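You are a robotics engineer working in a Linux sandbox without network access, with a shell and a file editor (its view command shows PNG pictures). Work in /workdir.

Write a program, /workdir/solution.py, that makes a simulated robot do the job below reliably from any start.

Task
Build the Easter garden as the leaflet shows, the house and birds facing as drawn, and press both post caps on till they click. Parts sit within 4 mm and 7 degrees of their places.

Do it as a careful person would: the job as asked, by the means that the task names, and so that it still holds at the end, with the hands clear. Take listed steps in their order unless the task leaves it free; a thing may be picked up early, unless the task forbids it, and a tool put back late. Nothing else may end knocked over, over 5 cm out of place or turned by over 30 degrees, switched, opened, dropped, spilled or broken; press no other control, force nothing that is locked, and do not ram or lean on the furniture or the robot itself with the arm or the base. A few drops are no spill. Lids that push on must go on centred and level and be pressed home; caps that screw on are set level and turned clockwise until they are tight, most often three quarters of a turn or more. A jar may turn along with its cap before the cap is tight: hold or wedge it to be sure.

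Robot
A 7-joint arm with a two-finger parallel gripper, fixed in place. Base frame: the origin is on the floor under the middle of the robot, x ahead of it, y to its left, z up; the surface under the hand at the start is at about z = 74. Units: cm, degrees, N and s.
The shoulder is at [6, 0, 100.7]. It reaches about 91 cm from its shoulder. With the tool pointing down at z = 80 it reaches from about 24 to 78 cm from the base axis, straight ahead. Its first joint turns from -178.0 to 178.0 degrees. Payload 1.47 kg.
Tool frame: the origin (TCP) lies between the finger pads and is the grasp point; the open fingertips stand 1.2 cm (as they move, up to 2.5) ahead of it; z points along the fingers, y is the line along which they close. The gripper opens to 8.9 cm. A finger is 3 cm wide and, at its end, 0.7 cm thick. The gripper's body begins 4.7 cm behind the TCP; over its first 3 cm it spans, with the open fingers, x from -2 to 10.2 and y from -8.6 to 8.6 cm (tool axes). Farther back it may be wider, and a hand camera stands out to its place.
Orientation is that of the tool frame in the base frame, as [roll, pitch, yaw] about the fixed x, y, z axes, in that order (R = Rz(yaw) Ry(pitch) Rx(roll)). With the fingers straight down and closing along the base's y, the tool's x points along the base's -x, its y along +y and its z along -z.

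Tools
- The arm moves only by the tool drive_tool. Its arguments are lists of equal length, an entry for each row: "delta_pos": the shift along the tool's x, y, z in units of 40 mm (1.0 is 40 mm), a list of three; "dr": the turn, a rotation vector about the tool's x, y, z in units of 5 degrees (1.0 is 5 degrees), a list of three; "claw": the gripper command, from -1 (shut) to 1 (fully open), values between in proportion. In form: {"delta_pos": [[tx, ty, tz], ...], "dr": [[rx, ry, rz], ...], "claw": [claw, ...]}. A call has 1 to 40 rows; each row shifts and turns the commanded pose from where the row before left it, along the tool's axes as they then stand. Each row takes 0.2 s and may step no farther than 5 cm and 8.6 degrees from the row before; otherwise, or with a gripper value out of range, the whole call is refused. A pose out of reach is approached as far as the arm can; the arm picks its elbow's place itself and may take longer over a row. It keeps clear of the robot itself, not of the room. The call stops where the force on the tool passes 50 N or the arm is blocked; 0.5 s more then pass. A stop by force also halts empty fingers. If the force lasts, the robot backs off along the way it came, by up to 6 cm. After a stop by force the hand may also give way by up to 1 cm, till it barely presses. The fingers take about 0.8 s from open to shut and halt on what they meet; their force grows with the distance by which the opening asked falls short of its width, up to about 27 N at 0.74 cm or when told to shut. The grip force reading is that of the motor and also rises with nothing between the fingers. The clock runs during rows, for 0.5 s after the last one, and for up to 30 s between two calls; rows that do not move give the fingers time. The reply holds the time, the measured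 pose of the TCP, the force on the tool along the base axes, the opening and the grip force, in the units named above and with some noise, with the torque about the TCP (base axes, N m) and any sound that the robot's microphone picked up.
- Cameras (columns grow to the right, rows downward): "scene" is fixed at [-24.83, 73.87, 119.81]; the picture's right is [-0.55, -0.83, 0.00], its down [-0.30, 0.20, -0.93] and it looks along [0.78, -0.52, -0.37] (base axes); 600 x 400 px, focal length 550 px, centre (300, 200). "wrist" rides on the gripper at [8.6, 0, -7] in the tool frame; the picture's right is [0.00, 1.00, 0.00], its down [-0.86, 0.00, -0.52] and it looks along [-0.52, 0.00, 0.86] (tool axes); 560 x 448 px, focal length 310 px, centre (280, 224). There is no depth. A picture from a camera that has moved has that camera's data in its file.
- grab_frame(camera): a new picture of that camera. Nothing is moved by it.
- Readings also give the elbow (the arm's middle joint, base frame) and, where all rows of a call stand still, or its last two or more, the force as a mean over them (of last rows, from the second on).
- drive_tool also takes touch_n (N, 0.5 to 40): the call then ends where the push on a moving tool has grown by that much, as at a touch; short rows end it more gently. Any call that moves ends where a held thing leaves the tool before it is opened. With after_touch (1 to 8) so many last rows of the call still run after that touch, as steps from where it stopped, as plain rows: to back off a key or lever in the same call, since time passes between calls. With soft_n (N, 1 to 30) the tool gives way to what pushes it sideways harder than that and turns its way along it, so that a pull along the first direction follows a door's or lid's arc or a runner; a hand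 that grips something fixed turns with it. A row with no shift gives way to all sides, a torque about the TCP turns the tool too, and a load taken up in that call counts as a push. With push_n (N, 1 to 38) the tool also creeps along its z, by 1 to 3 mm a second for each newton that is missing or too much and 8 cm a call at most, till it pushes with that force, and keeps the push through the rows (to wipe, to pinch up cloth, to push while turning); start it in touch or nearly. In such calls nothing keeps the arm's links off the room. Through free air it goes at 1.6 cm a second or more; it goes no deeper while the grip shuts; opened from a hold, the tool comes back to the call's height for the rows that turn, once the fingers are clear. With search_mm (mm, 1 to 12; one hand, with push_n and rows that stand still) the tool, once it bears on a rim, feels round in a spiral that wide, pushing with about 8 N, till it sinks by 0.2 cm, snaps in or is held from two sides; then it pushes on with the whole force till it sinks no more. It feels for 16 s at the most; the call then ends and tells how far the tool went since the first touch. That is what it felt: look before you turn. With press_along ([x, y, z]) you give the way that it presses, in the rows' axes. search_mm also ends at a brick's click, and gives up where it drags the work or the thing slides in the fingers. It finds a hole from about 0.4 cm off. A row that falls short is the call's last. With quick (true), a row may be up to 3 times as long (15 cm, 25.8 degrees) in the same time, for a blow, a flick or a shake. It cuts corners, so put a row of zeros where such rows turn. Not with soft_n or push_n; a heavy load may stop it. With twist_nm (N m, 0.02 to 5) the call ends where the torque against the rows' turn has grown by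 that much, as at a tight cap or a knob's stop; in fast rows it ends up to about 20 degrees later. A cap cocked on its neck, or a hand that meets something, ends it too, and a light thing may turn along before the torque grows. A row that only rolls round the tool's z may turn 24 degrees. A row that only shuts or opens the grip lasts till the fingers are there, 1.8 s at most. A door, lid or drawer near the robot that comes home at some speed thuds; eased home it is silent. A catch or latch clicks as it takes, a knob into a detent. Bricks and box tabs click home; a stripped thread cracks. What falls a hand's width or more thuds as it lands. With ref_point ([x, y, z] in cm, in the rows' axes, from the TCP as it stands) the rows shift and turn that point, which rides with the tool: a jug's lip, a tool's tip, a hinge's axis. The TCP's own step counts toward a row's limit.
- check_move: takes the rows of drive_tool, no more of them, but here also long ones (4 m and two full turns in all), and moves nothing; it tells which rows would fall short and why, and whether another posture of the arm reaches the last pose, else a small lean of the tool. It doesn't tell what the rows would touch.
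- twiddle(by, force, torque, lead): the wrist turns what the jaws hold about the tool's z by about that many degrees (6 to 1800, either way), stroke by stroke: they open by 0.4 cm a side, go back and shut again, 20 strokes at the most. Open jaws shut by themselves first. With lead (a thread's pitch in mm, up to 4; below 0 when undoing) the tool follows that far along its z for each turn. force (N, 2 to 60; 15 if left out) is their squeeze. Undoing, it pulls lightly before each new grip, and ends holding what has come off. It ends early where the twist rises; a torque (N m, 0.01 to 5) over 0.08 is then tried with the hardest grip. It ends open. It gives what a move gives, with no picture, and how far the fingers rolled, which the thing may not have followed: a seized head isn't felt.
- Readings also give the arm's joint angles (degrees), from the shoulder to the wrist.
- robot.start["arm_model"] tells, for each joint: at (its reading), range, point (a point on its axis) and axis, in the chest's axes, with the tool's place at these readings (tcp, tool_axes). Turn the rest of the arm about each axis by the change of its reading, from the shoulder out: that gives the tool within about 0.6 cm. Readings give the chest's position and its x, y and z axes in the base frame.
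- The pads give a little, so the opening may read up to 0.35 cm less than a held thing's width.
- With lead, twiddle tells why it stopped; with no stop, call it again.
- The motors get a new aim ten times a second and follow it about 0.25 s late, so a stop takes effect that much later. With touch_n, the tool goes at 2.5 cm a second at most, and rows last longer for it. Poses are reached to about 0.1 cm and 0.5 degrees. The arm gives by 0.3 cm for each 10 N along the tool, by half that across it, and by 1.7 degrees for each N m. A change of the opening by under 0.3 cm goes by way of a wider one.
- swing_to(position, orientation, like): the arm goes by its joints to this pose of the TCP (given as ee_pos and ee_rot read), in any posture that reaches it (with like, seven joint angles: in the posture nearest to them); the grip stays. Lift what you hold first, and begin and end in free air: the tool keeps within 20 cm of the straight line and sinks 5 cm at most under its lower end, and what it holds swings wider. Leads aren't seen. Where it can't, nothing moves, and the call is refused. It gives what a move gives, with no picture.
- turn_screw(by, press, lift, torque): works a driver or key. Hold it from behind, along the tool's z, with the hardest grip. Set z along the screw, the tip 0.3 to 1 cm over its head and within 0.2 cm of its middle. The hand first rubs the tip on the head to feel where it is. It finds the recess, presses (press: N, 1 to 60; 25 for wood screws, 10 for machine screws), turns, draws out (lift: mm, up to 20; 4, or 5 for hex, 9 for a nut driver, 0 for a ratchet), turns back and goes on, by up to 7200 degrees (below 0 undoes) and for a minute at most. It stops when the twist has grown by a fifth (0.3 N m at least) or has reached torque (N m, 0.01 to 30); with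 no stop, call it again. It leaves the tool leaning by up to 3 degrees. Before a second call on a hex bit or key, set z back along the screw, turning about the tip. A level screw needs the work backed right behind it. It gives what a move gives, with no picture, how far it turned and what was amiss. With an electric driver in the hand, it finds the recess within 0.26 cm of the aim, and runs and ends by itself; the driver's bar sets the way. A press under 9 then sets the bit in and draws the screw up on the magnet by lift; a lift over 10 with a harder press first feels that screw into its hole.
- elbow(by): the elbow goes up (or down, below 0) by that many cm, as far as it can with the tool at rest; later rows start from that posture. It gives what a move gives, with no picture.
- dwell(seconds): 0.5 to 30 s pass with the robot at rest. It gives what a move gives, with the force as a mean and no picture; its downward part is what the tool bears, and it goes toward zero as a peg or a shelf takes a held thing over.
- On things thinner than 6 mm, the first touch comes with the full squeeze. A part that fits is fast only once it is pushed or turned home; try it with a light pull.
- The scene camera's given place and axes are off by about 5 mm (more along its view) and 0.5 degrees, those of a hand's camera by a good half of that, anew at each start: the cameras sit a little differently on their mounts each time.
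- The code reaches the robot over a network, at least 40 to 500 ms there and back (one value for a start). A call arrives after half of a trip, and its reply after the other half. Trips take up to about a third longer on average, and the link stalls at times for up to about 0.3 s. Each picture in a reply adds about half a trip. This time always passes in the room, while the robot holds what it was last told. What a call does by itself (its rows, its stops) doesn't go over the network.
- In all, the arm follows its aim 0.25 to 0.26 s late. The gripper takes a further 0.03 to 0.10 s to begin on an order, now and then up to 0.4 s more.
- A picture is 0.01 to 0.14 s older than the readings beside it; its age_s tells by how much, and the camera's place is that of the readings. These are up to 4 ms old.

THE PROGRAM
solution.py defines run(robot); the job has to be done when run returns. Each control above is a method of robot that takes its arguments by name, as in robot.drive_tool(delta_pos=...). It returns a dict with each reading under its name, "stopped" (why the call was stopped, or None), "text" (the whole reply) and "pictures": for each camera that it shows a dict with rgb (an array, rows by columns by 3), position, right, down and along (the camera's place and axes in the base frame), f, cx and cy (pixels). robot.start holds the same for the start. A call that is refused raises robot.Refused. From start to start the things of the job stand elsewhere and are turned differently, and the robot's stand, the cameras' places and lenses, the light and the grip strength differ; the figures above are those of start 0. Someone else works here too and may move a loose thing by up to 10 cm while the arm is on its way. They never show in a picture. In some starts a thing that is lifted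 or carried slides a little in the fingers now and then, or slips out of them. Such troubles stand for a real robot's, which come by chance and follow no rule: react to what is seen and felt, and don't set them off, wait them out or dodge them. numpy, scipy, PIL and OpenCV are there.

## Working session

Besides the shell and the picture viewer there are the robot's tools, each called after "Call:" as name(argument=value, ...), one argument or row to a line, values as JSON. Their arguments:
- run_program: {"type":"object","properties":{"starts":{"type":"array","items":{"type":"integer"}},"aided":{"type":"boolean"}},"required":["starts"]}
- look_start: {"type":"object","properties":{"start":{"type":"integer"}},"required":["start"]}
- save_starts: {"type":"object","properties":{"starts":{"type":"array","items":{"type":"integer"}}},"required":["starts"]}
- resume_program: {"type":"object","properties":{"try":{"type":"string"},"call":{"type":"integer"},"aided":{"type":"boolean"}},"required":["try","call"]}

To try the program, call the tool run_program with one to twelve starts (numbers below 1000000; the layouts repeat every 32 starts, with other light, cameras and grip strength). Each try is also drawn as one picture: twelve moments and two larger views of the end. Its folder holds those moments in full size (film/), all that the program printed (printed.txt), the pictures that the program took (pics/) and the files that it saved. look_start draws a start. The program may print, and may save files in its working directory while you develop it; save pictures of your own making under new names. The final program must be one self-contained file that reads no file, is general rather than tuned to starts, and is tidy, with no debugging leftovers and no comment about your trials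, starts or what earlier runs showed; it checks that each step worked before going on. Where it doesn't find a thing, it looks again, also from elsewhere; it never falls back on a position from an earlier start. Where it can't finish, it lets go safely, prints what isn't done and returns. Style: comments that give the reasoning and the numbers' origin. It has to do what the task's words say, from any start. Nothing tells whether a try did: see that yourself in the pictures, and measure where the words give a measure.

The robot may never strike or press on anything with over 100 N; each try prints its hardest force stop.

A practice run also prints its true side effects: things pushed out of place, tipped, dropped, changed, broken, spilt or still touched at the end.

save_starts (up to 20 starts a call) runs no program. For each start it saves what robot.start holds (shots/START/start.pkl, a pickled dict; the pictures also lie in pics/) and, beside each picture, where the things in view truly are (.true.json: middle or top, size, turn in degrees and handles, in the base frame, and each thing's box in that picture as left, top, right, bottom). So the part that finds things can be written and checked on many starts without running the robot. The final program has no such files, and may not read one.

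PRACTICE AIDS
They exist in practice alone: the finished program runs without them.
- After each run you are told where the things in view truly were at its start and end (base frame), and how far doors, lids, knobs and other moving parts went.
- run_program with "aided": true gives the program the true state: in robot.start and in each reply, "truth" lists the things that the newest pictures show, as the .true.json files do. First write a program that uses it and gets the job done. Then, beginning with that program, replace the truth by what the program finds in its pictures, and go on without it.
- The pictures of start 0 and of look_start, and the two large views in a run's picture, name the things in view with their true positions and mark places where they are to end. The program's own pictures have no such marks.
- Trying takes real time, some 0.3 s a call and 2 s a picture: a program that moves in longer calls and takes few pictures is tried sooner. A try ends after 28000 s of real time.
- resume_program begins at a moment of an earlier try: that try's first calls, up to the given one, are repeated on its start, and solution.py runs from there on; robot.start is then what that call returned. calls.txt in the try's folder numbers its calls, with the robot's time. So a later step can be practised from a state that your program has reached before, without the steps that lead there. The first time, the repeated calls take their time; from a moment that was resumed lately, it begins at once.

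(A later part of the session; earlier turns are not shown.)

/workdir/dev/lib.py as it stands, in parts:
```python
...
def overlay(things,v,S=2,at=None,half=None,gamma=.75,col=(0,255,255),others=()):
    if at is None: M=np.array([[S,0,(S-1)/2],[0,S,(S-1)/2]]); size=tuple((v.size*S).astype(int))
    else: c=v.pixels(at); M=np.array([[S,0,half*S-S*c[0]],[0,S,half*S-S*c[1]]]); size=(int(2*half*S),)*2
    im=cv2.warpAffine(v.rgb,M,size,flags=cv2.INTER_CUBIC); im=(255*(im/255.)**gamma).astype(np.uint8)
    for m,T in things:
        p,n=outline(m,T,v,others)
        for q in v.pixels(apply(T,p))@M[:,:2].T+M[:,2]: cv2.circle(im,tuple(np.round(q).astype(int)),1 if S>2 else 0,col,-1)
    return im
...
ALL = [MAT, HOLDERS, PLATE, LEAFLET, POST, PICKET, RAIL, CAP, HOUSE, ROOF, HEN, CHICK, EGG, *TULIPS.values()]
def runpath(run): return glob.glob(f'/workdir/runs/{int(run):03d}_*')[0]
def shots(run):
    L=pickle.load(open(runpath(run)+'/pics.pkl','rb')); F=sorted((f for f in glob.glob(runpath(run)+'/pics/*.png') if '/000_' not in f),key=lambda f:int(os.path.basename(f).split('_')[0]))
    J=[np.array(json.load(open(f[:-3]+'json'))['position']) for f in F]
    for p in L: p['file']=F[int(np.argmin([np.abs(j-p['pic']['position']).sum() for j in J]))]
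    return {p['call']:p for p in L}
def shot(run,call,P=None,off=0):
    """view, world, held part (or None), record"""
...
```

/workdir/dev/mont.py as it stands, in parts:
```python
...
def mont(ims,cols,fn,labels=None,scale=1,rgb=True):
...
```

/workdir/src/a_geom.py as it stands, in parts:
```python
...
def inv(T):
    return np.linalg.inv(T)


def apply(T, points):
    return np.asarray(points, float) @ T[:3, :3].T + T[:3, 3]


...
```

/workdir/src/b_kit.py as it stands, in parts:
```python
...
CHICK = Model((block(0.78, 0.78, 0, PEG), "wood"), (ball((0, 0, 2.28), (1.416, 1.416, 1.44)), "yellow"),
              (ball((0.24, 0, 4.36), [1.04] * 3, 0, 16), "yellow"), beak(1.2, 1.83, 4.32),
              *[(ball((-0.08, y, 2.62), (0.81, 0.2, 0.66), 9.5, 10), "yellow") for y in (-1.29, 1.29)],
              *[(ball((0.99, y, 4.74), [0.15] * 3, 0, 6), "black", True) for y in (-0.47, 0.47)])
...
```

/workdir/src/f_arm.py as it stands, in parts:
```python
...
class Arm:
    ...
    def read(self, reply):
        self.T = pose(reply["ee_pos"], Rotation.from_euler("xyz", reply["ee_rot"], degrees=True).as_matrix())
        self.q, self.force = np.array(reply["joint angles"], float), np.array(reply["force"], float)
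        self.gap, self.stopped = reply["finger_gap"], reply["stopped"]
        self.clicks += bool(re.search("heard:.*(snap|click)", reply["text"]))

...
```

```bash
cd /workdir; grep -v '^\S* *\S* *\S* *\. ' runs/014_start10/log.txt | grep -v ' \. ' | cut -c1-210 | head -150
```

```text
[  22    24]   identify -> roof [36.26  9.5   1.41] tilt 0 yaw -90 sup 0.82 paint 2.5 area 219.1 merit 1099.2
[  22    25]   identify -> house [32.   -0.47  3.33] tilt 0 yaw -101 sup 0.86 paint 2.5 area 185.4 merit 951.4
[  22    27]   identify -> hen [ 4.7  -5.36  3.1 ] tilt 0 yaw 90 sup 0.82 paint 1.8 area 81.0 merit 346.6
[  22    28]   identify -> chick [32.22 33.24  2.05] tilt 8 yaw 5 sup 0.72 paint 2.6 area 34.5 merit 163.5
[  22    29]   identify -> chick [38.15 -0.97  2.75] tilt 0 yaw 15 sup 0.79 paint 2.0 area 31.2 merit 135.0
[  22    30]   identify -> egg [25.44 31.87  1.54] tilt 0 yaw -93 sup 0.82 paint 0.8 area 28.0 merit 92.3
[  22    32]   identify -> cap [-0.53 -8.98  0.41] tilt 0 yaw 43 sup 0.81 paint 1.7 area 33.3 merit 139.4
[  22    33]   identify -> cap [-26.63 -10.3    0.54] tilt 44 yaw -116 sup 0.86 paint 2.1 area 18.7 merit 87.9
[  22    34]   identify -> red tulip [39.18 17.92  0.37] tilt 90 yaw -54 sup 0.71 paint 1.7 area 62.8 merit 240.6
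[  22    36]   identify -> pink tulip [29.11 18.65  0.79] tilt 83 yaw -100 sup 0.80 paint 2.7 area 67.9 merit 347.3
[  22    36]   identify -> purple tulip [26.69  7.72  0.73] tilt 83 yaw 154 sup 0.81 paint 2.3 area 83.3 merit 394.9
[  22    36] get_bearings -> kit [ 30.93 -11.99  74.69] mount [-0.38 -0.01  0.41] leaflet [-6.93 30.79 -0.6 ] tilt 0 yaw -5
[  22    36] work_on ==== 13 red tulip move 0
[  31    48]   identify -> red tulip [39.15 17.91  0.34] tilt 89 yaw -52 sup 0.73 paint 2.3 area 23.8 merit 106.9
[  31   100]   plan -> to mat [17.53 -5.28  0.33] tilt 83 yaw -10 cost 13.0 w 2.15 open 3.0 lean 0/9 cam [0.8 0.6 0. ] [0.4 0.9 0.1] tcp [-1.6  -1.    6.94]
[  35   112]     last_look -> [ 0.    0.   -0.01]
[  39   115]   pick -> gap 2.06 of 2.15 off [ 0.05 -0.   -0.01]
[  42   119]   regard -> True foot moved [ 0.01 -0.07  0.07] turn(tool) [0.3 0.5 0.5] spin 0.3
[  49   126] work_on ==== 13 red tulip move 1
[  56   133]   identify -> red tulip [19.17 -2.1   0.68] tilt 82 yaw 160 sup 0.70 paint 2.6 area 24.5 merit 115.4
[  56   134]   plan -> to plate [ 4.79 16.25  0.81] tilt 0 yaw -15 cost 4.2 w 2.15 open 3.0 lean 50/33 cam [-0.3 -0.6  0.8] [ 0.6  0.6 -0.5] tcp [0.92 1.53 7.12]
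[  59   136]     last_look -> [ 0.   -0.01 -0.  ]
[  63   140]   pick -> gap 2.05 of 2.15 off [-0.04  0.   -0.01]
[  67   145]     track -> plate True [ 0.07 -0.  ] 0.08
[  67   145]   regard -> True foot moved [-0.1  -0.09 -0.01] turn(tool) [ 1.  -0.7  0.2] spin -0.7
[  70   147]     regard -> True foot moved [-0.02  0.   -0.02] turn(tool) [0.1 0.  0.6] spin -0.6
[  72   150]     sink -> aim [-0.01  0.  ] 0.0 hover [ 0.04 -0.04  1.4 ] end [-0.04  0.04  1.25] -0.1 F [-0.3  0.3  0.5]
[  74   154]     sink -> aim [ 0.01 -0.02] 0.0 hover [ 0.06 -0.04  1.43] end [ 0.04 -0.02  1.19] -0.0 F [-0.1  0.8  0.5]
[  77   161]     sink -> aim [-0.04 -0.06] 0.0 hover [-0.02 -0.07  1.36] end [-0.01 -0.03  0.05] -0.1 F [0.7 1.1 0.1]
[  82   164]   standing -> red tulip -0.09 n1 [-0.14  0.1  -0.1 ] turn 2.5
[  82   164] work_on ==== 16 hen move 0
[  89   173]   identify -> hen [ 4.66 -5.37  2.99] tilt 0 yaw 91 sup 0.68 paint 1.8 area 35.4 merit 136.3
[  89   174]   plan -> to plate [-0.81 15.28  0.89] tilt 0 yaw 0 cost 1.1 w 2.6 open 3.4 lean 20/20 cam [-0.   0.9 -0.3] [ 0.9  0.  -0.3] tcp [0.12 0.   4.4 ]
[  93   177]     last_look -> [ 0.    0.01 -0.01]
[  97   181]   pick -> gap 2.38 of 2.6 off [-0.04  0.   -0.08]
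[ 101   184]     track -> plate True [ 0.02 -0.07] -0.09
[ 101   184]   regard -> True foot moved [ 0.05 -0.06  0.  ] turn(tool) [-0.3  0.7 -1.3] spin 1.4
[ 104   188]     regard -> True foot moved [-0.    0.   -0.01] turn(tool) [0.  0.  0.5] spin -0.4
[ 108   198]     sink -> aim [-0. -0.] 0.0 hover [0.03 0.01 1.45] end [-0.02 -0.01 -0.03] 0.1 F [ 0.2 -1.   0. ]
[ 113   202]   standing -> hen -0.01 n1 [-0.02  0.01 -0.01] turn 0.4
[ 113   202] work_on ==== 17 chick move 0
[ 121   209]   identify -> chick [32.03 33.39  2.02] tilt 0 yaw 132 sup 0.80 paint 2.7 area 26.7 merit 135.6
[ 121   210]   plan -> to plate [-4.74 10.3   0.87] tilt 0 yaw -90 cost 1.7 w 2.9 open 3.8 lean 20/20 cam [ 0.6 -0.7 -0.3] [ 0.1  0.9 -0.3] tcp [-0.64  0.04  4.05]
[ 125   214]     last_look -> [-0.    0.01  0.02]
[ 129   217]   pick -> gap 2.73 of 2.9 off [0.01 0.   0.02]
[ 129   217]   recover holding
[ 133   223]     regard -> True foot moved [-0.12 -0.03  0.01] turn(tool) [-1.9 -2.3 -3.6] spin 4.0
[ 140   233] work_on ==== 17 chick move 1
[ 147   240]   identify -> chick [18.98 -0.94  2.67] tilt 0 yaw -146 sup 0.85 paint 2.7 area 29.3 merit 152.9
[ 147   241]   plan -> to plate [-4.74 10.3   0.87] tilt 0 yaw -90 cost 1.6 w 2.9 open 3.8 lean 20/20 cam [ 0.7  0.7 -0.3] [-0.2  0.9 -0.3] tcp [-0.63 -0.11  4.05]
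[ 151   244]     last_look -> [0.   0.   0.01]
[ 155   248]   pick -> gap 2.73 of 2.9 off [ 0.01 -0.    0.02]
[ 159   252]     track -> plate True [-0.01  0.1 ] 0.01
[ 159   252]   regard -> True foot moved [ 0.09  0.   -0.04] turn(tool) [-3.3  2.  -5.5] spin 6.3
[ 162   256]     regard -> True foot moved [-0.05  0.01  0.  ] turn(tool) [-2.5 -1.1 -4.8] spin 5.4
[ 164   259]     sink -> aim [ 0. -0.] 0.0 hover [0.09 0.04 1.34] end [ 0.1  -0.06  1.12] 0.2 F [ 0.2 -0.8  0.7]
[ 167   265]     sink -> aim [-0.02  0.02] -0.6 hover [-0.03  0.12  1.31] end [-0.04  0.04  1.04] -0.7 F [ 0.4 -0.4  0.4]
[ 169   267]     sink -> aim [ 0. -0.] 0.0 hover [-0.01  0.    1.4 ] end [0.05 0.04 1.1 ] -0.2 F [-0.1  0.6 -0.1]
[ 171   271]     sink -> aim [-0.04 -0.02] 0.7 hover [-0.04 -0.03  1.34] end [-0.02 -0.09  1.1 ] 0.6 F [ 0.3 -0.1  0.6]
[ 174   276]     sink -> aim [-0.06 -0.  ] -0.0 hover [-0.01 -0.01  1.31] end [-0.06  0.05  1.03] 0.1 F [ 1.   0.5 -0.1]
[ 176   279]     sink -> aim [-0.1 -0. ] -0.4 hover [-0.07 -0.05  1.38] end [ 0.   -0.04  1.09] -0.4 F [0.9 0.  1. ]
[ 179   285]     sink -> aim [-0.14 -0.  ] -0.2 hover [-0.15 -0.02  1.34] end [-0.14  0.02  1.07] -0.3 F [-0.2  0.1  0.3]
[ 181   288]     sink -> aim [0.13 0.01] 0.7 hover [ 0.11 -0.04  1.29] end [ 0.2  -0.02  1.1 ] 0.6 F [0.5 0.3 0.2]
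[ 183   291]     sink -> aim [0.09 0.05] 0.4 hover [0.04 0.07 1.29] end [0.04 0.08 1.1 ] 0.6 F [-0.3  0.4 -0.5]
[ 185   293]     sink -> aim [-0.12 -0.04] 0.5 hover [ 0.   -0.07  1.34] end [-0.03 -0.12  1.1 ] 0.6 F [-0.6  0.5  0.6]
[ 188   297]     sink -> aim [-0.16  0.  ] 0.8 hover [-0.17 -0.04  1.31] end [-0.09  0.01  1.04] 0.5 F [ 0.1 -0.4  1. ]
[ 190   300]     sink -> aim [0.13 0.01] 0.7 hover [ 0.12 -0.06  1.35] end [0.04 0.05 1.1 ] 0.9 F [0.7 0.3 0.6]
[ 192   302]     regard -> True foot moved [-0.11 -0.08  0.04] turn(tool) [ 5.9 -2.4 10.9] spin -12.3
[ 193   303]     SETBACK in insert it didn't go in
[ 193   303]   recover holding
[ 197   308]     regard -> True foot moved [ 0.04  0.08 -0.02] turn(tool) [-4.2  1.  -6.2] spin 7.2
[ 204   315] work_on ==== 17 chick move 2
[ 211   321]   identify -> chick [18.88 -0.97  2.69] tilt 0 yaw -154 sup 0.83 paint 2.6 area 29.3 merit 150.6
[ 211   322]   plan -> to plate [-4.84 10.29  0.86] tilt 0 yaw -90 cost 2.5 w 2.9 open 3.8 lean 10/10 cam [ 0.9  0.4 -0.2] [-0.   1.  -0.2] tcp [0.17 0.   3.92]
[ 216   326]     last_look -> [ 0.   -0.01 -0.01]
[ 220   328]   pick -> gap 2.78 of 2.9 off [ 0.04  0.   -0.01]
[ 224   332]   regard -> True foot moved [-0.06 -0.06 -0.01] turn(tool) [-0.4 -1.2 -1.3] spin 1.3
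[ 227   335]     regard -> True foot moved [0.09 0.06 0.  ] turn(tool) [ -3.4   1.4 -11.1] spin 11.4
[ 230   339]     sink -> aim [ 0. -0.] 0.0 hover [0.03 0.06 1.37] end [-0.03  0.03  1.04] 0.1 F [ 0.  -0.7  0.5]
[ 232   342]     sink -> aim [ 0.05 -0.01] 0.2 hover [ 0.02 -0.11  1.39] end [ 0.02 -0.07  1.1 ] 0.1 F [0.  0.5 0.2]
[ 235   346]     sink -> aim [0.02 0.01] -0.6 hover [ 0.02 -0.    1.33] end [0.01 0.05 1.05] -0.4 F [-0.2  0.4  0.7]
[ 238   352]     sink -> aim [ 0.05 -0.01] 0.2 hover [ 0.07 -0.04  1.31] end [-0.01 -0.03  1.07] -0.0 F [ 0.  -0.8  0.4]
[ 240   354]     sink -> aim [ 0.1  -0.02] 0.4 hover [ 0.14 -0.03  1.42] end [0.1  0.01 1.15] -0.0 F [0.5 0.8 0.9]
[ 242   357]     sink -> aim [-0.1   0.02] -0.3 hover [-0.09 -0.1   1.3 ] end [-0.08 -0.06  1.09] -0.0 F [-0.6 -0.3  1.2]
[ 245   361]     sink -> aim [-0.1   0.02] -0.3 hover [-0.05  0.05  1.35] end [-0.11  0.09  1.07] -0.0 F [-0.5  0.  -0.6]
[ 247   363]     sink -> aim [ 0.1  -0.02] 0.4 hover [ 0.1  -0.08  1.34] end [ 0.03 -0.07  1.11] -0.0 F [ 0.3 -0.3  0.4]
[ 249   366]     sink -> aim [-0.13  0.01] 0.8 hover [-0.04 -0.01  1.33] end [-0.19 -0.02  1.11] 0.8 F [-0.4  0.2  1.2]
[ 251   369]     sink -> aim [ 0.14 -0.02] -0.3 hover [0.25 0.02 1.35] end [0.19 0.04 1.11] -0.0 F [ 0.4 -0.8  0.1]
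[ 254   373]     sink -> aim [-0.02  0.06] -0.0 hover [-0.03  0.05  1.29] end [-0.03  0.06  1.05] -0.0 F [-0.7  0.   0.6]
[ 256   375]     sink -> aim [ 0.12 -0.05] -1.3 hover [ 0.16 -0.07  1.37] end [ 0.13 -0.09  1.09] -1.3 F [ 0.2 -1.1  0.4]
[ 258   377]     regard -> True foot moved [ 0.05 -0.02 -0.02] turn(tool) [2.2 1.  6.8] spin -7.1
[ 261   383]     sink -> aim [ 0. -0.] 0.0 hover [-0.05 -0.03  1.31] end [-0.06  0.04  1.01] -0.2 F [0.4 0.7 0.1]
[ 264   388]     sink -> aim [ 0.05 -0.03] 1.2 hover [0.01 0.01 1.35] end [-0.02 -0.01  1.03] 1.2 F [ 0.1 -0.8  1.1]
[ 266   391]     sink -> aim [ 0.05 -0.03] 1.2 hover [ 0.08 -0.09  1.3 ] end [ 0.08 -0.08  1.11] 1.7 F [-0.7  0.   0.1]
[ 268   393]     sink -> aim [0.07 0.03] -0.2 hover [0.14 0.07 1.32] end [0.1  0.04 1.1 ] -0.1 F [-0.6 -0.6  0.4]
[ 271   398]     sink -> aim [-0.13 -0.02] 1.6 hover [-0.13 -0.07  1.46] end [-0.09 -0.01  1.01] 1.1 F [ 0.4 -0.1 -0.5]
[ 274   401]     sink -> aim [0.05 0.02] 1.1 hover [-0.07 -0.    1.35] end [-0.08  0.05  1.  ] 1.2 F [-0.2 -0.2  0.1]
[ 276   404]     sink -> aim [ 0.11 -0.  ] 0.8 hover [ 0.26 -0.05  1.36] end [ 0.15 -0.05  1.11] 1.1 F [ 0.  -0.1  0.5]
[ 278   407]     sink -> aim [-0.09 -0.1 ] -0.4 hover [-0.12 -0.07  1.38] end [-0.11 -0.15  1.09] -0.4 F [ 0.2 -0.1  0. ]
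[ 281   411]     sink -> aim [0.06 0.05] 0.7 hover [0.12 0.17 1.33] end [0.04 0.12 1.08] 0.1 F [0. 1. 0.]
[ 283   413]     sink -> aim [-0.25  0.01] -1.4 hover [-0.27 -0.04  1.31] end [-0.22 -0.01  1.11] -1.1 F [-0.5  0.1  0.8]
[ 285   415]     sink -> aim [ 0.01 -0.08] -1.5 hover [ 0.07 -0.07  1.36] end [ 0.02 -0.08  1.08] -1.6 F [ 0.3 -0.6  0.4]
[ 287   417]     sink -> aim [ 0.21 -0.02] 1.3 hover [0.16 0.06 1.39] end [ 0.13 -0.01  1.09] 1.2 F [ 0.  -0.4 -1. ]
[ 289   419]     regard -> True foot moved [ 0.03 -0.08 -0.01] turn(tool) [ 3.9  0.4 10.4] spin -10.9
[ 292   424]     sink -> aim [ 0. -0.] 0.0 hover [ 0.04 -0.03  1.37] end [-0.04 -0.02  1.02] 0.1 F [1.8 1.6 1.4]
[ 294   427]     sink -> aim [0.14 0.02] 1.2 hover [0.19 0.04 1.29] end [0.18 0.06 1.11] 1.5 F [0.2 0.1 0.3]
[ 297   432]     sink -> aim [ 0. -0.] 0.0 hover [-0.02 -0.    1.23] end [-0.07 -0.06  0.98] 0.1 F [0.2 0.4 0.7]
[ 299   435]     sink -> aim [0.06 0.04] 2.5 hover [0.17 0.08 1.38] end [0.14 0.08 1.08] 2.3 F [-1.   0.7  0.7]
[ 301   437]     sink -> aim [-0.02  0.09] 1.5 hover [-0.02  0.16  1.36] end [-0.02  0.14  1.12] 1.8 F [-0.3  0.3  0.2]
[ 303   439]     sink -> aim [ 0.12 -0.07] -2.4 hover [ 0.07 -0.1   1.37] end [ 0.06 -0.1   1.09] -2.3 F [-0.1 -0.1  0.1]
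[ 305   441]     sink -> aim [-0.16  0.04] -1.5 hover [-0.16  0.03  1.36] end [-0.16  0.09  1.1 ] -1.7 F [-0.6  0.2 -0.8]
[ 307   443]     sink -> aim [ 0.12 -0.07] -2.4 hover [ 0.13 -0.06  1.38] end [ 0.13 -0.11  1.09] -2.2 F [-0.3 -0.5  1. ]
[ 310   447]     sink -> aim [-0.11 -0.01] 2.0 hover [-0.11  0.01  1.35] end [-0.11 -0.01  1.04] 2.0 F [ 0.5 -0.9  0.6]
[ 313   452]     sink -> aim [0.07 0.06] -5.0 hover [-0.03  0.12  1.34] end [-0.06  0.06  1.09] -5.2 F [ 0.2 -0.5  0.8]
[ 315   454]     sink -> aim [0.14 0.01] -5.6 hover [0.22 0.11 1.35] end [0.21 0.11 1.12] -5.6 F [ 0.4 -0.1  0.7]
[ 317   457]     sink -> aim [-0.24 -0.04] -1.1 hover [-0.24 -0.13  1.35] end [-0.26 -0.09  1.12] -1.3 F [-0.7  0.6 -0.6]
[ 318   457]     SETBACK in insert it didn't go in
[ 318   457]   recover holding
[ 322   461]     regard -> True foot moved [ 0.05  0.03 -0.02] turn(tool) [-1.6  0.7 -5.1] spin 5.4
[ 329   468] work_on ==== 17 chick move 3
[ 336   475]   identify -> chick [15.32 -1.62  1.21] tilt 95 yaw -68 sup 0.79 paint 2.6 area 32.7 merit 163.7
[ 336   481]     plan_aside -> to mat [19.19 -1.07  0.  ] tilt 0 yaw 160 cost 10.0 w 2.9 open 3.8 lean 30/65 cam [-0.8 -0.3 -0.5] [-0.1  0.4  0.9] tcp [-1.16  1.5   2.66]
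[ 336   481]   plan -> to mat [19.19 -1.07  0.  ] tilt 0 yaw 160 cost 10.0 w 2.9 open 3.8 lean 30/65 cam [-0.8 -0.3 -0.5] [-0.1  0.4  0.9] tcp [-1.16  1.5   2.66]
[ 340   486]     last_look -> [-0.02  0.01 -0.02]
[ 344   489]   pick -> gap 2.75 of 2.9 off [-0.02 -0.   -0.06]
[ 350   495]   regard -> True foot moved [0.07 0.09 0.04] turn(tool) [-39.2   1.2  14.6] spin -41.7
[ 350   495]   replan now
[ 350   495]     SETBACK in replan it sits too badly in the fingers
[ 350   495]   recover holding
[ 356   501] work_on ==== 17 chick move 4
[ 364   509]   identify -> chick [18.12  0.82  2.74] tilt 0 yaw 155 sup 0.83 paint 2.7 area 26.4 merit 137.7
[ 364   510]   plan -> to plate [-4.83 10.29  0.86] tilt 0 yaw -90 cost 1.7 w 2.9 open 3.9 lean 20/20 cam [ 0.8  0.5 -0.3] [-0.8  0.5 -0.3] tcp [-0.35 -0.54  4.05]
[ 368   513]     last_look -> [ 0.01  0.   -0.01]
[ 372   516]   pick -> gap 2.76 of 2.9 off [ 0.01 -0.   -0.01]
[ 376   521]   regard -> True foot moved [-0.   -0.1  -0.02] turn(tool) [ -4.7   0.2 -16.3] spin 16.9
[ 376   521]   replan now
[ 376   521]     SETBACK in replan it sits too badly in the fingers
[ 376   521]   recover holding
[ 379   524]     regard -> True foot moved [ 0.07  0.04 -0.  ] turn(tool) [-3.1  1.3 -5. ] spin 5.8
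[ 386   530] work_on ==== 17 chick move 5
[ 393   537]   identify -> chick [19.06 -1.92  2.68] tilt 0 yaw 179 sup 0.77 paint 2.6 area 29.4 merit 144.7
[ 393   539]   plan -> to plate [-4.84 10.24  0.84] tilt 0 yaw -90 cost 1.7 w 2.9 open 3.9 lean 20/20 cam [ 0.6  0.7 -0.3] [-0.7  0.6 -0.3] tcp [-0.41 -0.49  4.05]
[ 397   542]     last_look -> [0.01 0.01 0.01]
[ 401   545]   pick -> gap 2.72 of 2.9 off [-0.03  0.   -0.12]
[ 404   548]   regard -> True foot moved [ 0.01 -0.07  0.01] turn(tool) [-3.   0.1 -8.6] spin 9.1
[ 407   552]     regard -> True foot moved [ 0.05  0.16 -0.02] turn(tool) [-18.2  -0.4 -36.9] spin 40.9
[ 408   553]     SETBACK in insert it didn't go in
[ 408   553]   recover holding
[ 412   556]     regard -> True foot moved [-0.03 -0.01 -0.01] turn(tool) [ 3.  -0.2  6.5] spin -7.1
[ 419   563] work_on ==== 17 chick move 6
```

```bash
cd /workdir && grep -v ' \. ' runs/014_start2/log.txt | cut -c1-210 | sed -n 12,50p
```

```text
[  22    39] get_bearings -> kit [30.44 27.59 74.59] mount [-0.16  0.2  -0.09] leaflet [ 1.03 29.23 -0.6 ] tilt 0 yaw 1
[  22    39] work_on ==== 13 red tulip move 0
[  28    50]   identify -> red tulip [6.25 3.08 0.77] tilt 83 yaw -101 sup 0.92 paint 2.4 area 24.1 merit 125.4
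[  28    95]   plan -> to plate [ 4.79 16.21  0.79] tilt 0 yaw -45 cost 10.1 w 2.15 open 3.0 lean 50/32 cam [ 0.6 -0.1  0.8] [ 0.5  0.7 -0.5] tcp [-0.22  1.77  7.13]
[  32   108]     last_look -> [0.01 0.01 0.  ]
[  36   113]   pick -> gap 2.03 of 2.15 off [-0.02 -0.    0.05]
[  40   118]   regard -> True foot moved [-0.1  -0.01  0.01] turn(tool) [ 0.3 -0.7  0.4] spin -0.5
[  43   121]     regard -> True foot moved [-0.01  0.   -0.01] turn(tool) [0.1 0.  0.3] spin -0.3
[  45   125]     sink -> aim [-0. -0.] -0.0 hover [ 0.04 -0.02  1.46] end [-0.09  0.01  1.31] -0.2 F [ 0.1 -0.3  0.9]
[  47   128]     sink -> aim [-0.    0.02] -0.0 hover [0.09 0.05 1.5 ] end [0.1  0.03 1.21] 0.3 F [-0.4  0.5  0.7]
[  49   133]     sink -> aim [-0.02  0.02] -0.0 hover [-0.06  0.01  1.37] end [-0.08  0.05  1.22] -0.2 F [-0.3  0.3  0.4]
[  51   136]     sink -> aim [ 0.   -0.02] -0.0 hover [ 0.   -0.06  1.4 ] end [ 0.02 -0.07  1.22] -0.2 F [-0.2 -0.5 -0.9]
[  53   140]     sink -> aim [-0.    0.06] -0.0 hover [-0.01  0.12  1.38] end [0.06 0.08 1.2 ] 0.3 F [ 0.2 -0.1  0.4]
[  55   143]     sink -> aim [-0.02  0.02] -0.0 hover [-0.03  0.06  1.41] end [-0.05  0.08  1.21] -0.2 F [ 0.8 -0.1  0.2]
[  57   147]     sink -> aim [-0.   -0.05] -0.0 hover [ 0.02 -0.12  1.39] end [-0.02 -0.04  1.22] 0.3 F [-0.3  0.3  1.4]
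[  59   150]     sink -> aim [ 0.06 -0.1 ] -0.0 hover [ 0.09 -0.06  1.41] end [ 0.08 -0.07  1.2 ] -0.3 F [-0.2  0.6  0.6]
[  61   154]     sink -> aim [-0.02  0.16] -0.0 hover [-0.08  0.25  1.41] end [-0.06  0.11  1.21] 0.3 F [-0.7 -0.2  0.6]
[  63   158]     sink -> aim [ 0.03 -0.18] -0.0 hover [ 0.01 -0.13  1.4 ] end [ 0.03 -0.11  1.22] -0.2 F [-0.5  0.   1.1]
[  65   161]     sink -> aim [-0.01  0.17] -0.0 hover [0.06 0.14 1.38] end [-0.05  0.16  1.2 ] -0.3 F [-0.2 -0.6  0.5]
[  68   169]     sink -> aim [ 0.03 -0.2 ] -0.0 hover [ 0.04 -0.22  1.43] end [ 0.04 -0.19  0.01] 0.3 F [-0.5  0.9  0.8]
[  73   174]   standing -> red tulip -0.03 n1 [-0.14 -0.03 -0.03] turn 2.1
[  73   174] work_on ==== 16 hen move 0
[  74   175] work_on ==== 16 hen move 1
[  74   175] work_on ==== 16 hen move 2
[  74   176] work_on ==== 16 hen move 3
[  74   176] work_on ==== 16 hen move 4
[  74   177] work_on ==== 16 hen move 5
[  74   177] work_on ==== 16 hen move 6
[  74   178] work_on ==== 16 hen move 7
[  74   178] work_on ==== 16 hen move 8
[  74   179] work_on ==== 16 hen move 9
[  75   182] end
```

```bash
cd /workdir && grep -v ' \. ' runs/014_start10/log.txt | cut -c1-210 | sed -n 151,215p; cat dev/t15.py; cat dev/mont.py; python3 - <<'EOF'
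import re
s=open('/workdir/dev/lib.py').read()
s=s.replace("def runpath(run): return glob.glob(f'/workdir/runs/{int(run):03d}_*')[0]","def runpath(run):\n    r,_,s=str(run).partition('s'); return glob.glob(f'/workdir/runs/{int(r):03d}_start{s or \"*\"}')[0]")
open('/workdir/dev/lib.py','w').write(s)
EOF
```

```text
[ 426   569]   identify -> chick [18.81 -0.94  2.7 ] tilt 0 yaw -162 sup 0.74 paint 2.6 area 29.4 merit 142.5
[ 426   570]   plan -> to plate [-4.84 10.27  0.86] tilt 0 yaw -90 cost 1.7 w 2.9 open 3.8 lean 20/20 cam [ 0.3  0.9 -0.3] [-0.8  0.5 -0.3] tcp [-0.36 -0.53  4.05]
[ 432   574]     last_look -> [0.01 0.01 0.  ]
[ 436   577]   pick -> gap 2.79 of 2.9 off [-0.01 -0.   -0.01]
[ 440   582]   regard -> True foot moved [-0.04 -0.09  0.01] turn(tool) [-0.8 -0.9 -4.9] spin 4.9
[ 443   585]     regard -> True foot moved [ 0.06 -0.02 -0.02] turn(tool) [1.9 1.3 4. ] spin -4.4
[ 446   594]     sink -> aim [ 0. -0.] 0.0 hover [0.07 0.07 1.3 ] end [0.05 0.02 0.03] 0.1 F [0.2 0.  0.9]
[ 451   597]   standing -> chick -0.01 n1 [-0.02 -0.03 -0.01] turn 1.1
[ 451   597] work_on ==== 18 chick move 0
[ 458   605]   identify -> chick [38.16 -1.08  2.63] tilt 0 yaw 22 sup 0.77 paint 2.7 area 27.8 merit 138.4
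[ 458   605]   plan -> to plate [ 3.37 10.47  0.85] tilt 0 yaw -90 cost 1.9 w 2.9 open 3.8 lean 20/20 cam [ 0.9  0.4 -0.3] [ 0.  -0.9 -0.3] tcp [0.64 0.02 4.05]
[ 461   608]     last_look -> [ 0.01  0.   -0.  ]
[ 465   611]   pick -> gap 2.77 of 2.9 off [ 0.01  0.   -0.06]
[ 469   617]     track -> plate True [-0.03 -0.09] 0.01
[ 469   617]   regard -> True foot moved [-0.02 -0.07 -0.02] turn(tool) [ 0.7 -0.4  1.8] spin -2.0
[ 472   620]     regard -> True foot moved [ 0.03 -0.02 -0.01] turn(tool) [0.3 0.3 0.7] spin -0.8
[ 475   628]     sink -> aim [ 0. -0.] 0.0 hover [-0.05 -0.05  1.36] end [-0.13  0.05  0.01] 0.2 F [-0.1 -0.2  0.4]
[ 480   632]   standing -> chick 0.13 n1 [-0.06 -0.01  0.12] turn 1.0
[ 480   632] work_on ==== 19 egg move 0
[ 490   640]   identify -> egg [25.48 31.8   1.46] tilt 0 yaw -116 sup 0.74 paint 1.5 area 20.5 merit 77.3
[ 490   641]   plan -> to plate [ 9.67 10.62  0.86] tilt 0 yaw -90 cost 1.5 w 2.6 open 3.4 lean 20/20 cam [ 0.9 -0.3 -0.3] [ 0.9  0.1 -0.3] tcp [-0.01  0.12  4.14]
[ 494   645]     last_look -> [ 0.01 -0.    0.02]
[ 498   648]   pick -> gap 2.51 of 2.6 off [-0.02  0.   -0.08]
[ 501   652]     track -> plate True [0.11 0.03] -0.10
[ 501   652]   regard -> True foot moved [-0.08 -0.06 -0.06] turn(tool) [ 2.4 -0.3  7.1] spin -7.5
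[ 504   655]     regard -> True foot moved [ 0.04  0.02 -0.01] turn(tool) [-3.1  0.7 -5.9] spin 6.6
[ 508   665]     sink -> aim [ 0. -0.] 0.0 hover [ 0.02 -0.01  1.33] end [-0.02 -0.04 -0.03] 0.2 F [-1.1 -0.5  9.5]
[ 513   670]   standing -> egg 0.0 n1 [-0.01  0.03  0.  ] turn 0.8
[ 513   670] inspect all
[ 522   677]     track -> plate True [-0.07  0.04] 0.08
[ 522   677]   standing -> red tulip 0.08 n4 [-0.04 -0.03  0.08] turn 0.5
[ 522   677]   standing -> hen -0.0 n4 [-0.03 -0.02 -0.  ] turn 0.8
[ 522   678]   standing -> chick 0.03 n4 [-0.01 -0.02  0.03] turn 0.9
[ 522   678]   standing -> chick 0.06 n4 [ 0.01 -0.    0.07] turn 0.7
[ 522   678]   standing -> egg 0.03 n4 [-0.03  0.04  0.03] turn 0.7
[ 523   680] end
from lib import *
ims=[]
for a in sys.argv[1:]:
    run,c=map(int,a.split(':')); v,W,part,p=shot(run,c)
    T=p['T']@p['held']; ims.append(overlay([(part.model,T)],v,3,apply(T,part.model.middle),66,gamma=.6))
mont(ims,4,'../v/a.png',sys.argv[1:])
import cv2,numpy as np
def mont(ims,cols,fn,labels=None,scale=1,rgb=True):
    out=[]
    h=max(i.shape[0] for i in ims); w=max(i.shape[1] for i in ims)
    for k,i in enumerate(ims):
        if i.ndim==2: i=np.dstack([i]*3)
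        t=np.zeros((h,w,3),np.uint8); t[:i.shape[0],:i.shape[1]]=i[...,::-1] if rgb else i
        if scale!=1: t=cv2.resize(t,None,fx=scale,fy=scale,interpolation=cv2.INTER_CUBIC if scale>1 else cv2.INTER_AREA)
        if labels is not None: cv2.putText(t,str(labels[k]),(3,14),0,0.5,(0,255,255),1)
        out.append(t)
    while len(out)%cols: out.append(np.zeros_like(out[0]))
    cv2.imwrite(fn,np.vstack([np.hstack(out[i:i+cols]) for i in range(0,len(out),cols)]))
```

```bash
cd /workdir/dev && cat > t15.py <<'EOF'
from lib import *
ims=[]; cache={}
for a in sys.argv[1:]:
    run,c=a.split(':'); P=cache.setdefault(run,None) or cache.__setitem__(run,shots(run)) or cache[run]; v,W,part,p=shot(run,int(c),P)
    T=p['T']@p['held']; at=apply(T,part.model.middle)
    ims.append(overlay([],v,3,at,60,gamma=.55)); ims.append(overlay([(part.model,T)],v,3,at,60,gamma=.55))
mont(ims,4,'../v/a.png',[a for a in sys.argv[1:] for _ in 'ab'])
EOF
python3 t15.py 14s10:159 14s10:162 14s10:227 14s10:407 14s10:443 14s10:504
```

```text
(no output)
```

View /workdir/v/a.png

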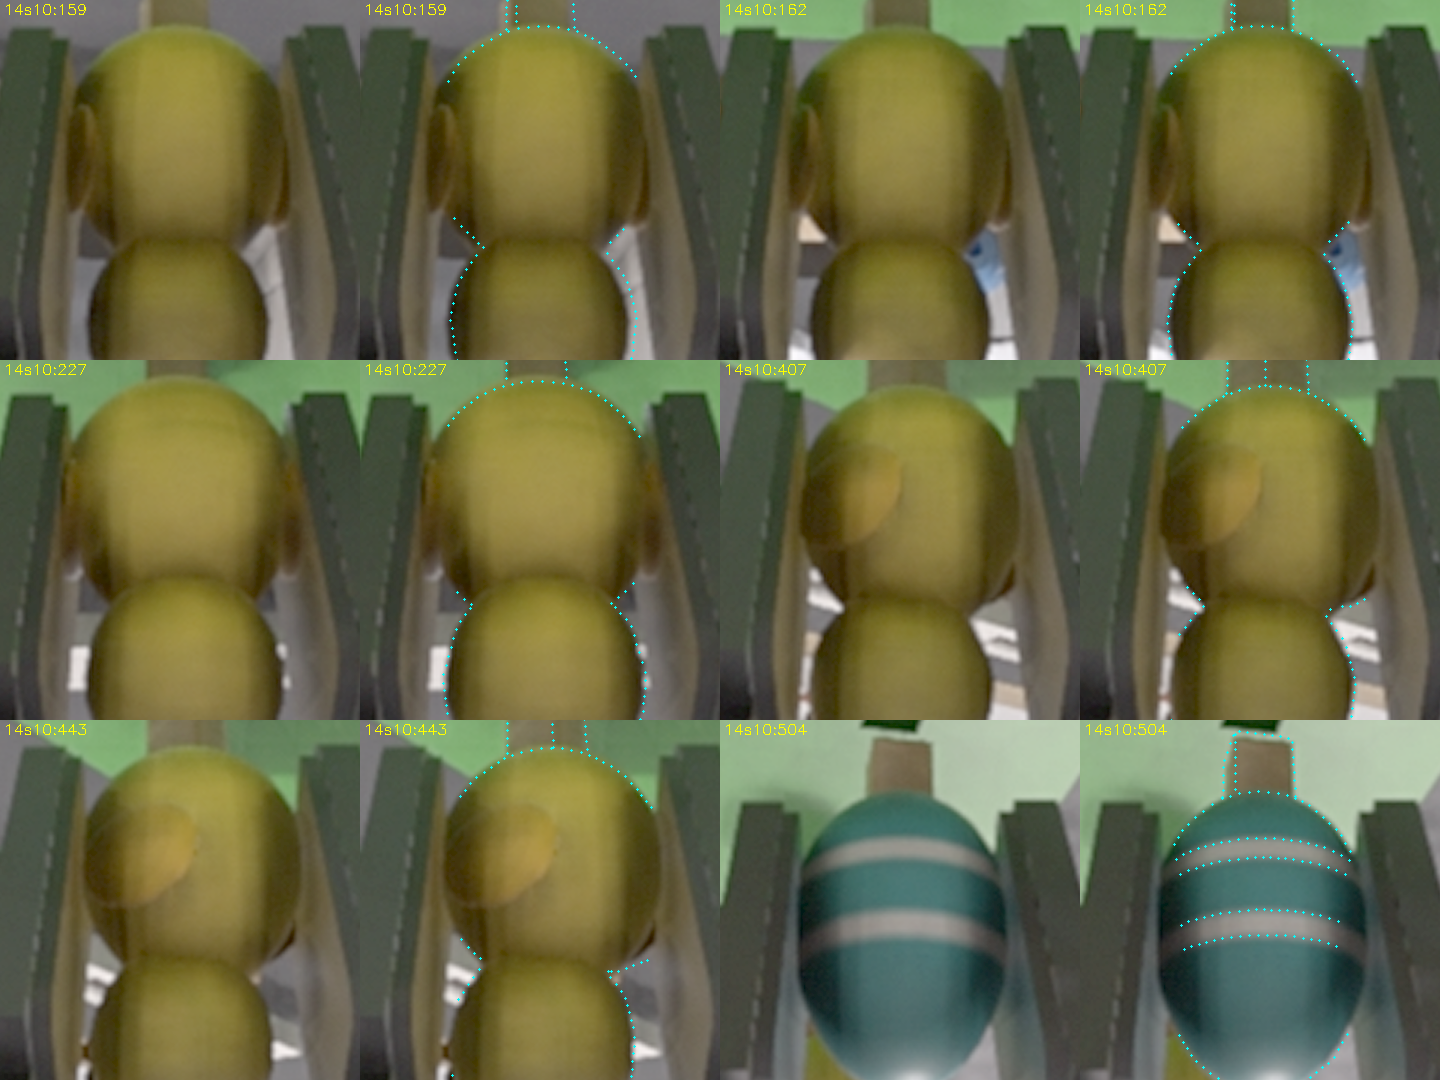

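```bash
cd /workdir/dev && cat > t16.py <<'EOF'
from lib import *
ims=[]; cache={}
for a in sys.argv[1:]:
    run,c=a.split(':'); P=cache.setdefault(run,None) or cache.__setitem__(run,shots(run)) or cache[run]; v,W,part,p=shot(run,int(c),P)
    T=p['T']@p['held']; at=apply(T,(0,0,.5))
    ims.append(overlay([],v,5,at,24,gamma=.6)); ims.append(overlay([(part.model,T)],v,5,at,24,gamma=.6))
mont(ims,6,'../v/a.png',[a for a in sys.argv[1:] for _ in 'ab'])
EOF
python3 t16.py 14s10:{159,162,192,224,227,258,289,404,407,440,443,472,501,504,70}
```

```text
(no output)
```

View /workdir/v/a.png

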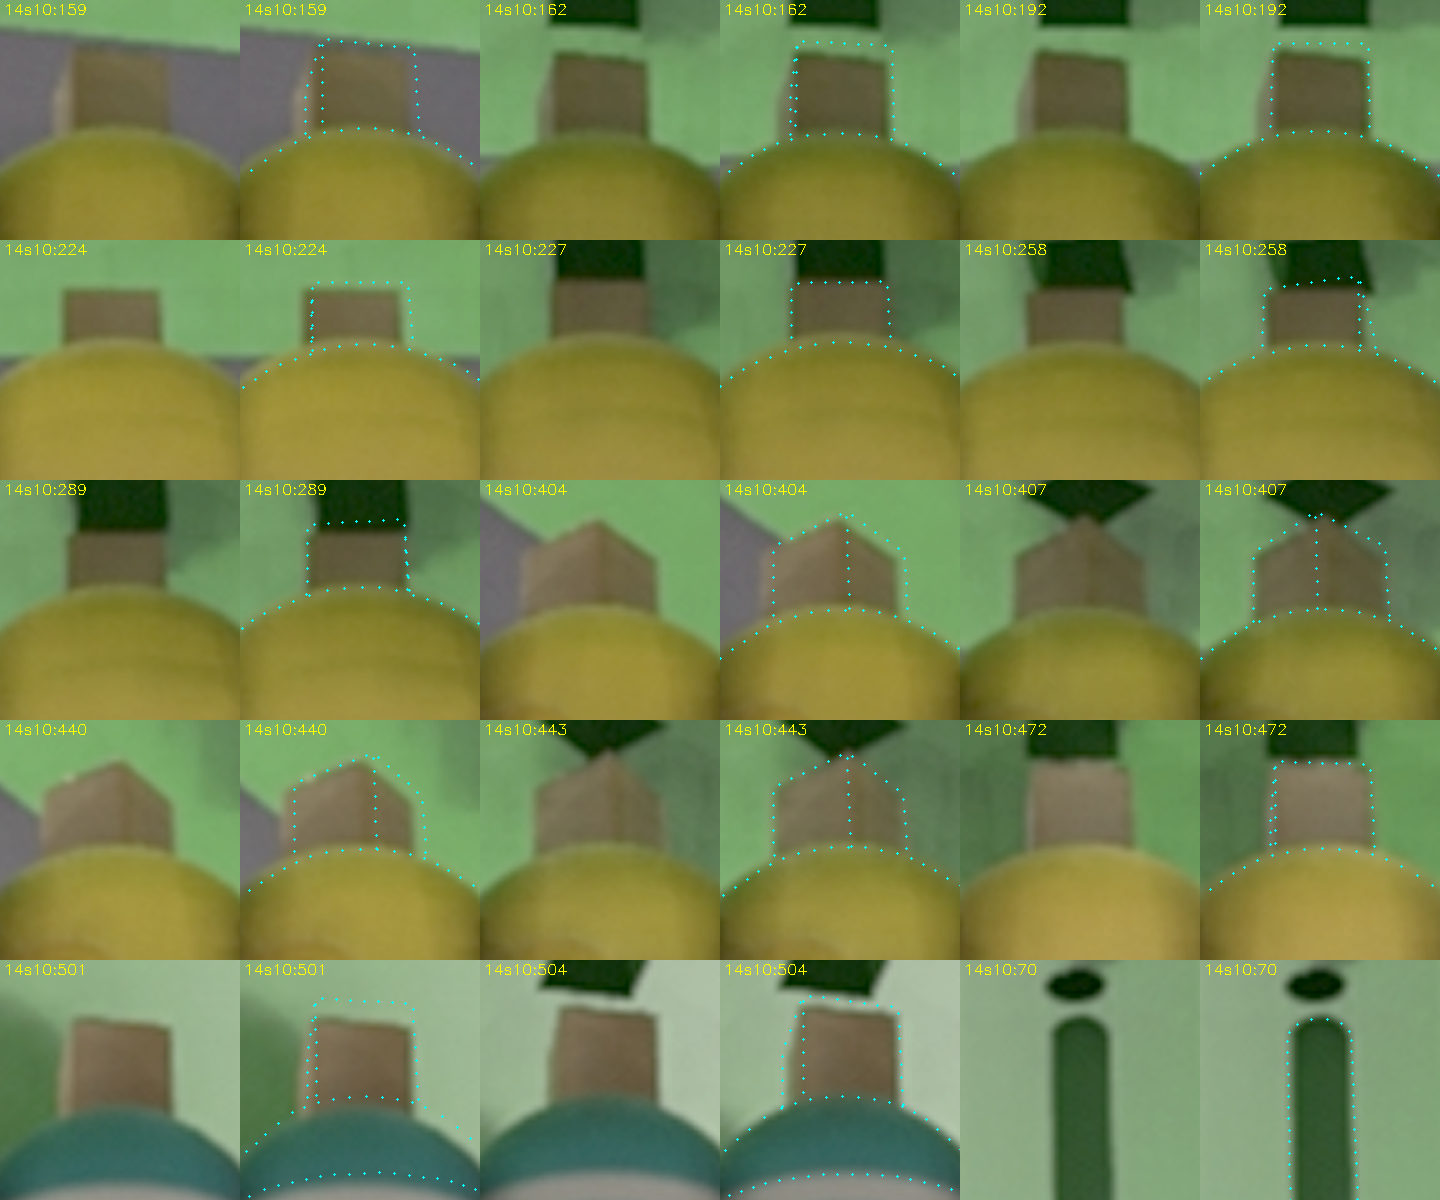

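```bash
cd /workdir/dev && cat > t17.py <<'EOF'
from lib import *
P=shots('14s10'); print(sorted(P))
ims=[];lab=[]
for last,calls in ((151,(143,145,147)),(368,(360,362,364)),(216,(207,209,211))):
    _,W,_,p=shot('14s10',last,P); part=[t for t in W.parts if t.model is CHICK and np.linalg.norm((inv(W.kit)@t.T)[:2,3]-(18.5,-.5))<4][0]
    cs=[c for c in sorted(P) if c<=last][-4:]
    for c in cs:
        v=shot('14s10',c,P)[0]; at=apply(part.T,CHICK.middle); ims.append(overlay([(CHICK,part.T)],v,4,at,45,gamma=.8)); lab.append(c)
mont(ims,4,'../v/a.png',lab)
EOF
python3 t17.py
```

```text
[1, 3, 6, 8, 10, 12, 14, 16, 18, 20, 22, 24, 26, 31, 35, 42, 52, 54, 56, 59, 67, 70, 82, 85, 87, 89, 93, 101, 104, 113, 116, 118, 121, 125, 133, 143, 145, 147, 151, 159, 162, 192, 197, 207, 209, 211, 216, 224, 227, 258, 289, 322, 332, 334, 336, 340, 350, 360, 362, 364, 368, 376, 379, 389, 391, 393, 397, 404, 407, 412, 422, 424, 426, 432, 440, 443, 451, 454, 456, 458, 461, 469, 472, 480, 483, 485, 490, 494, 501, 504, 513, 516, 518, 520, 522]
```

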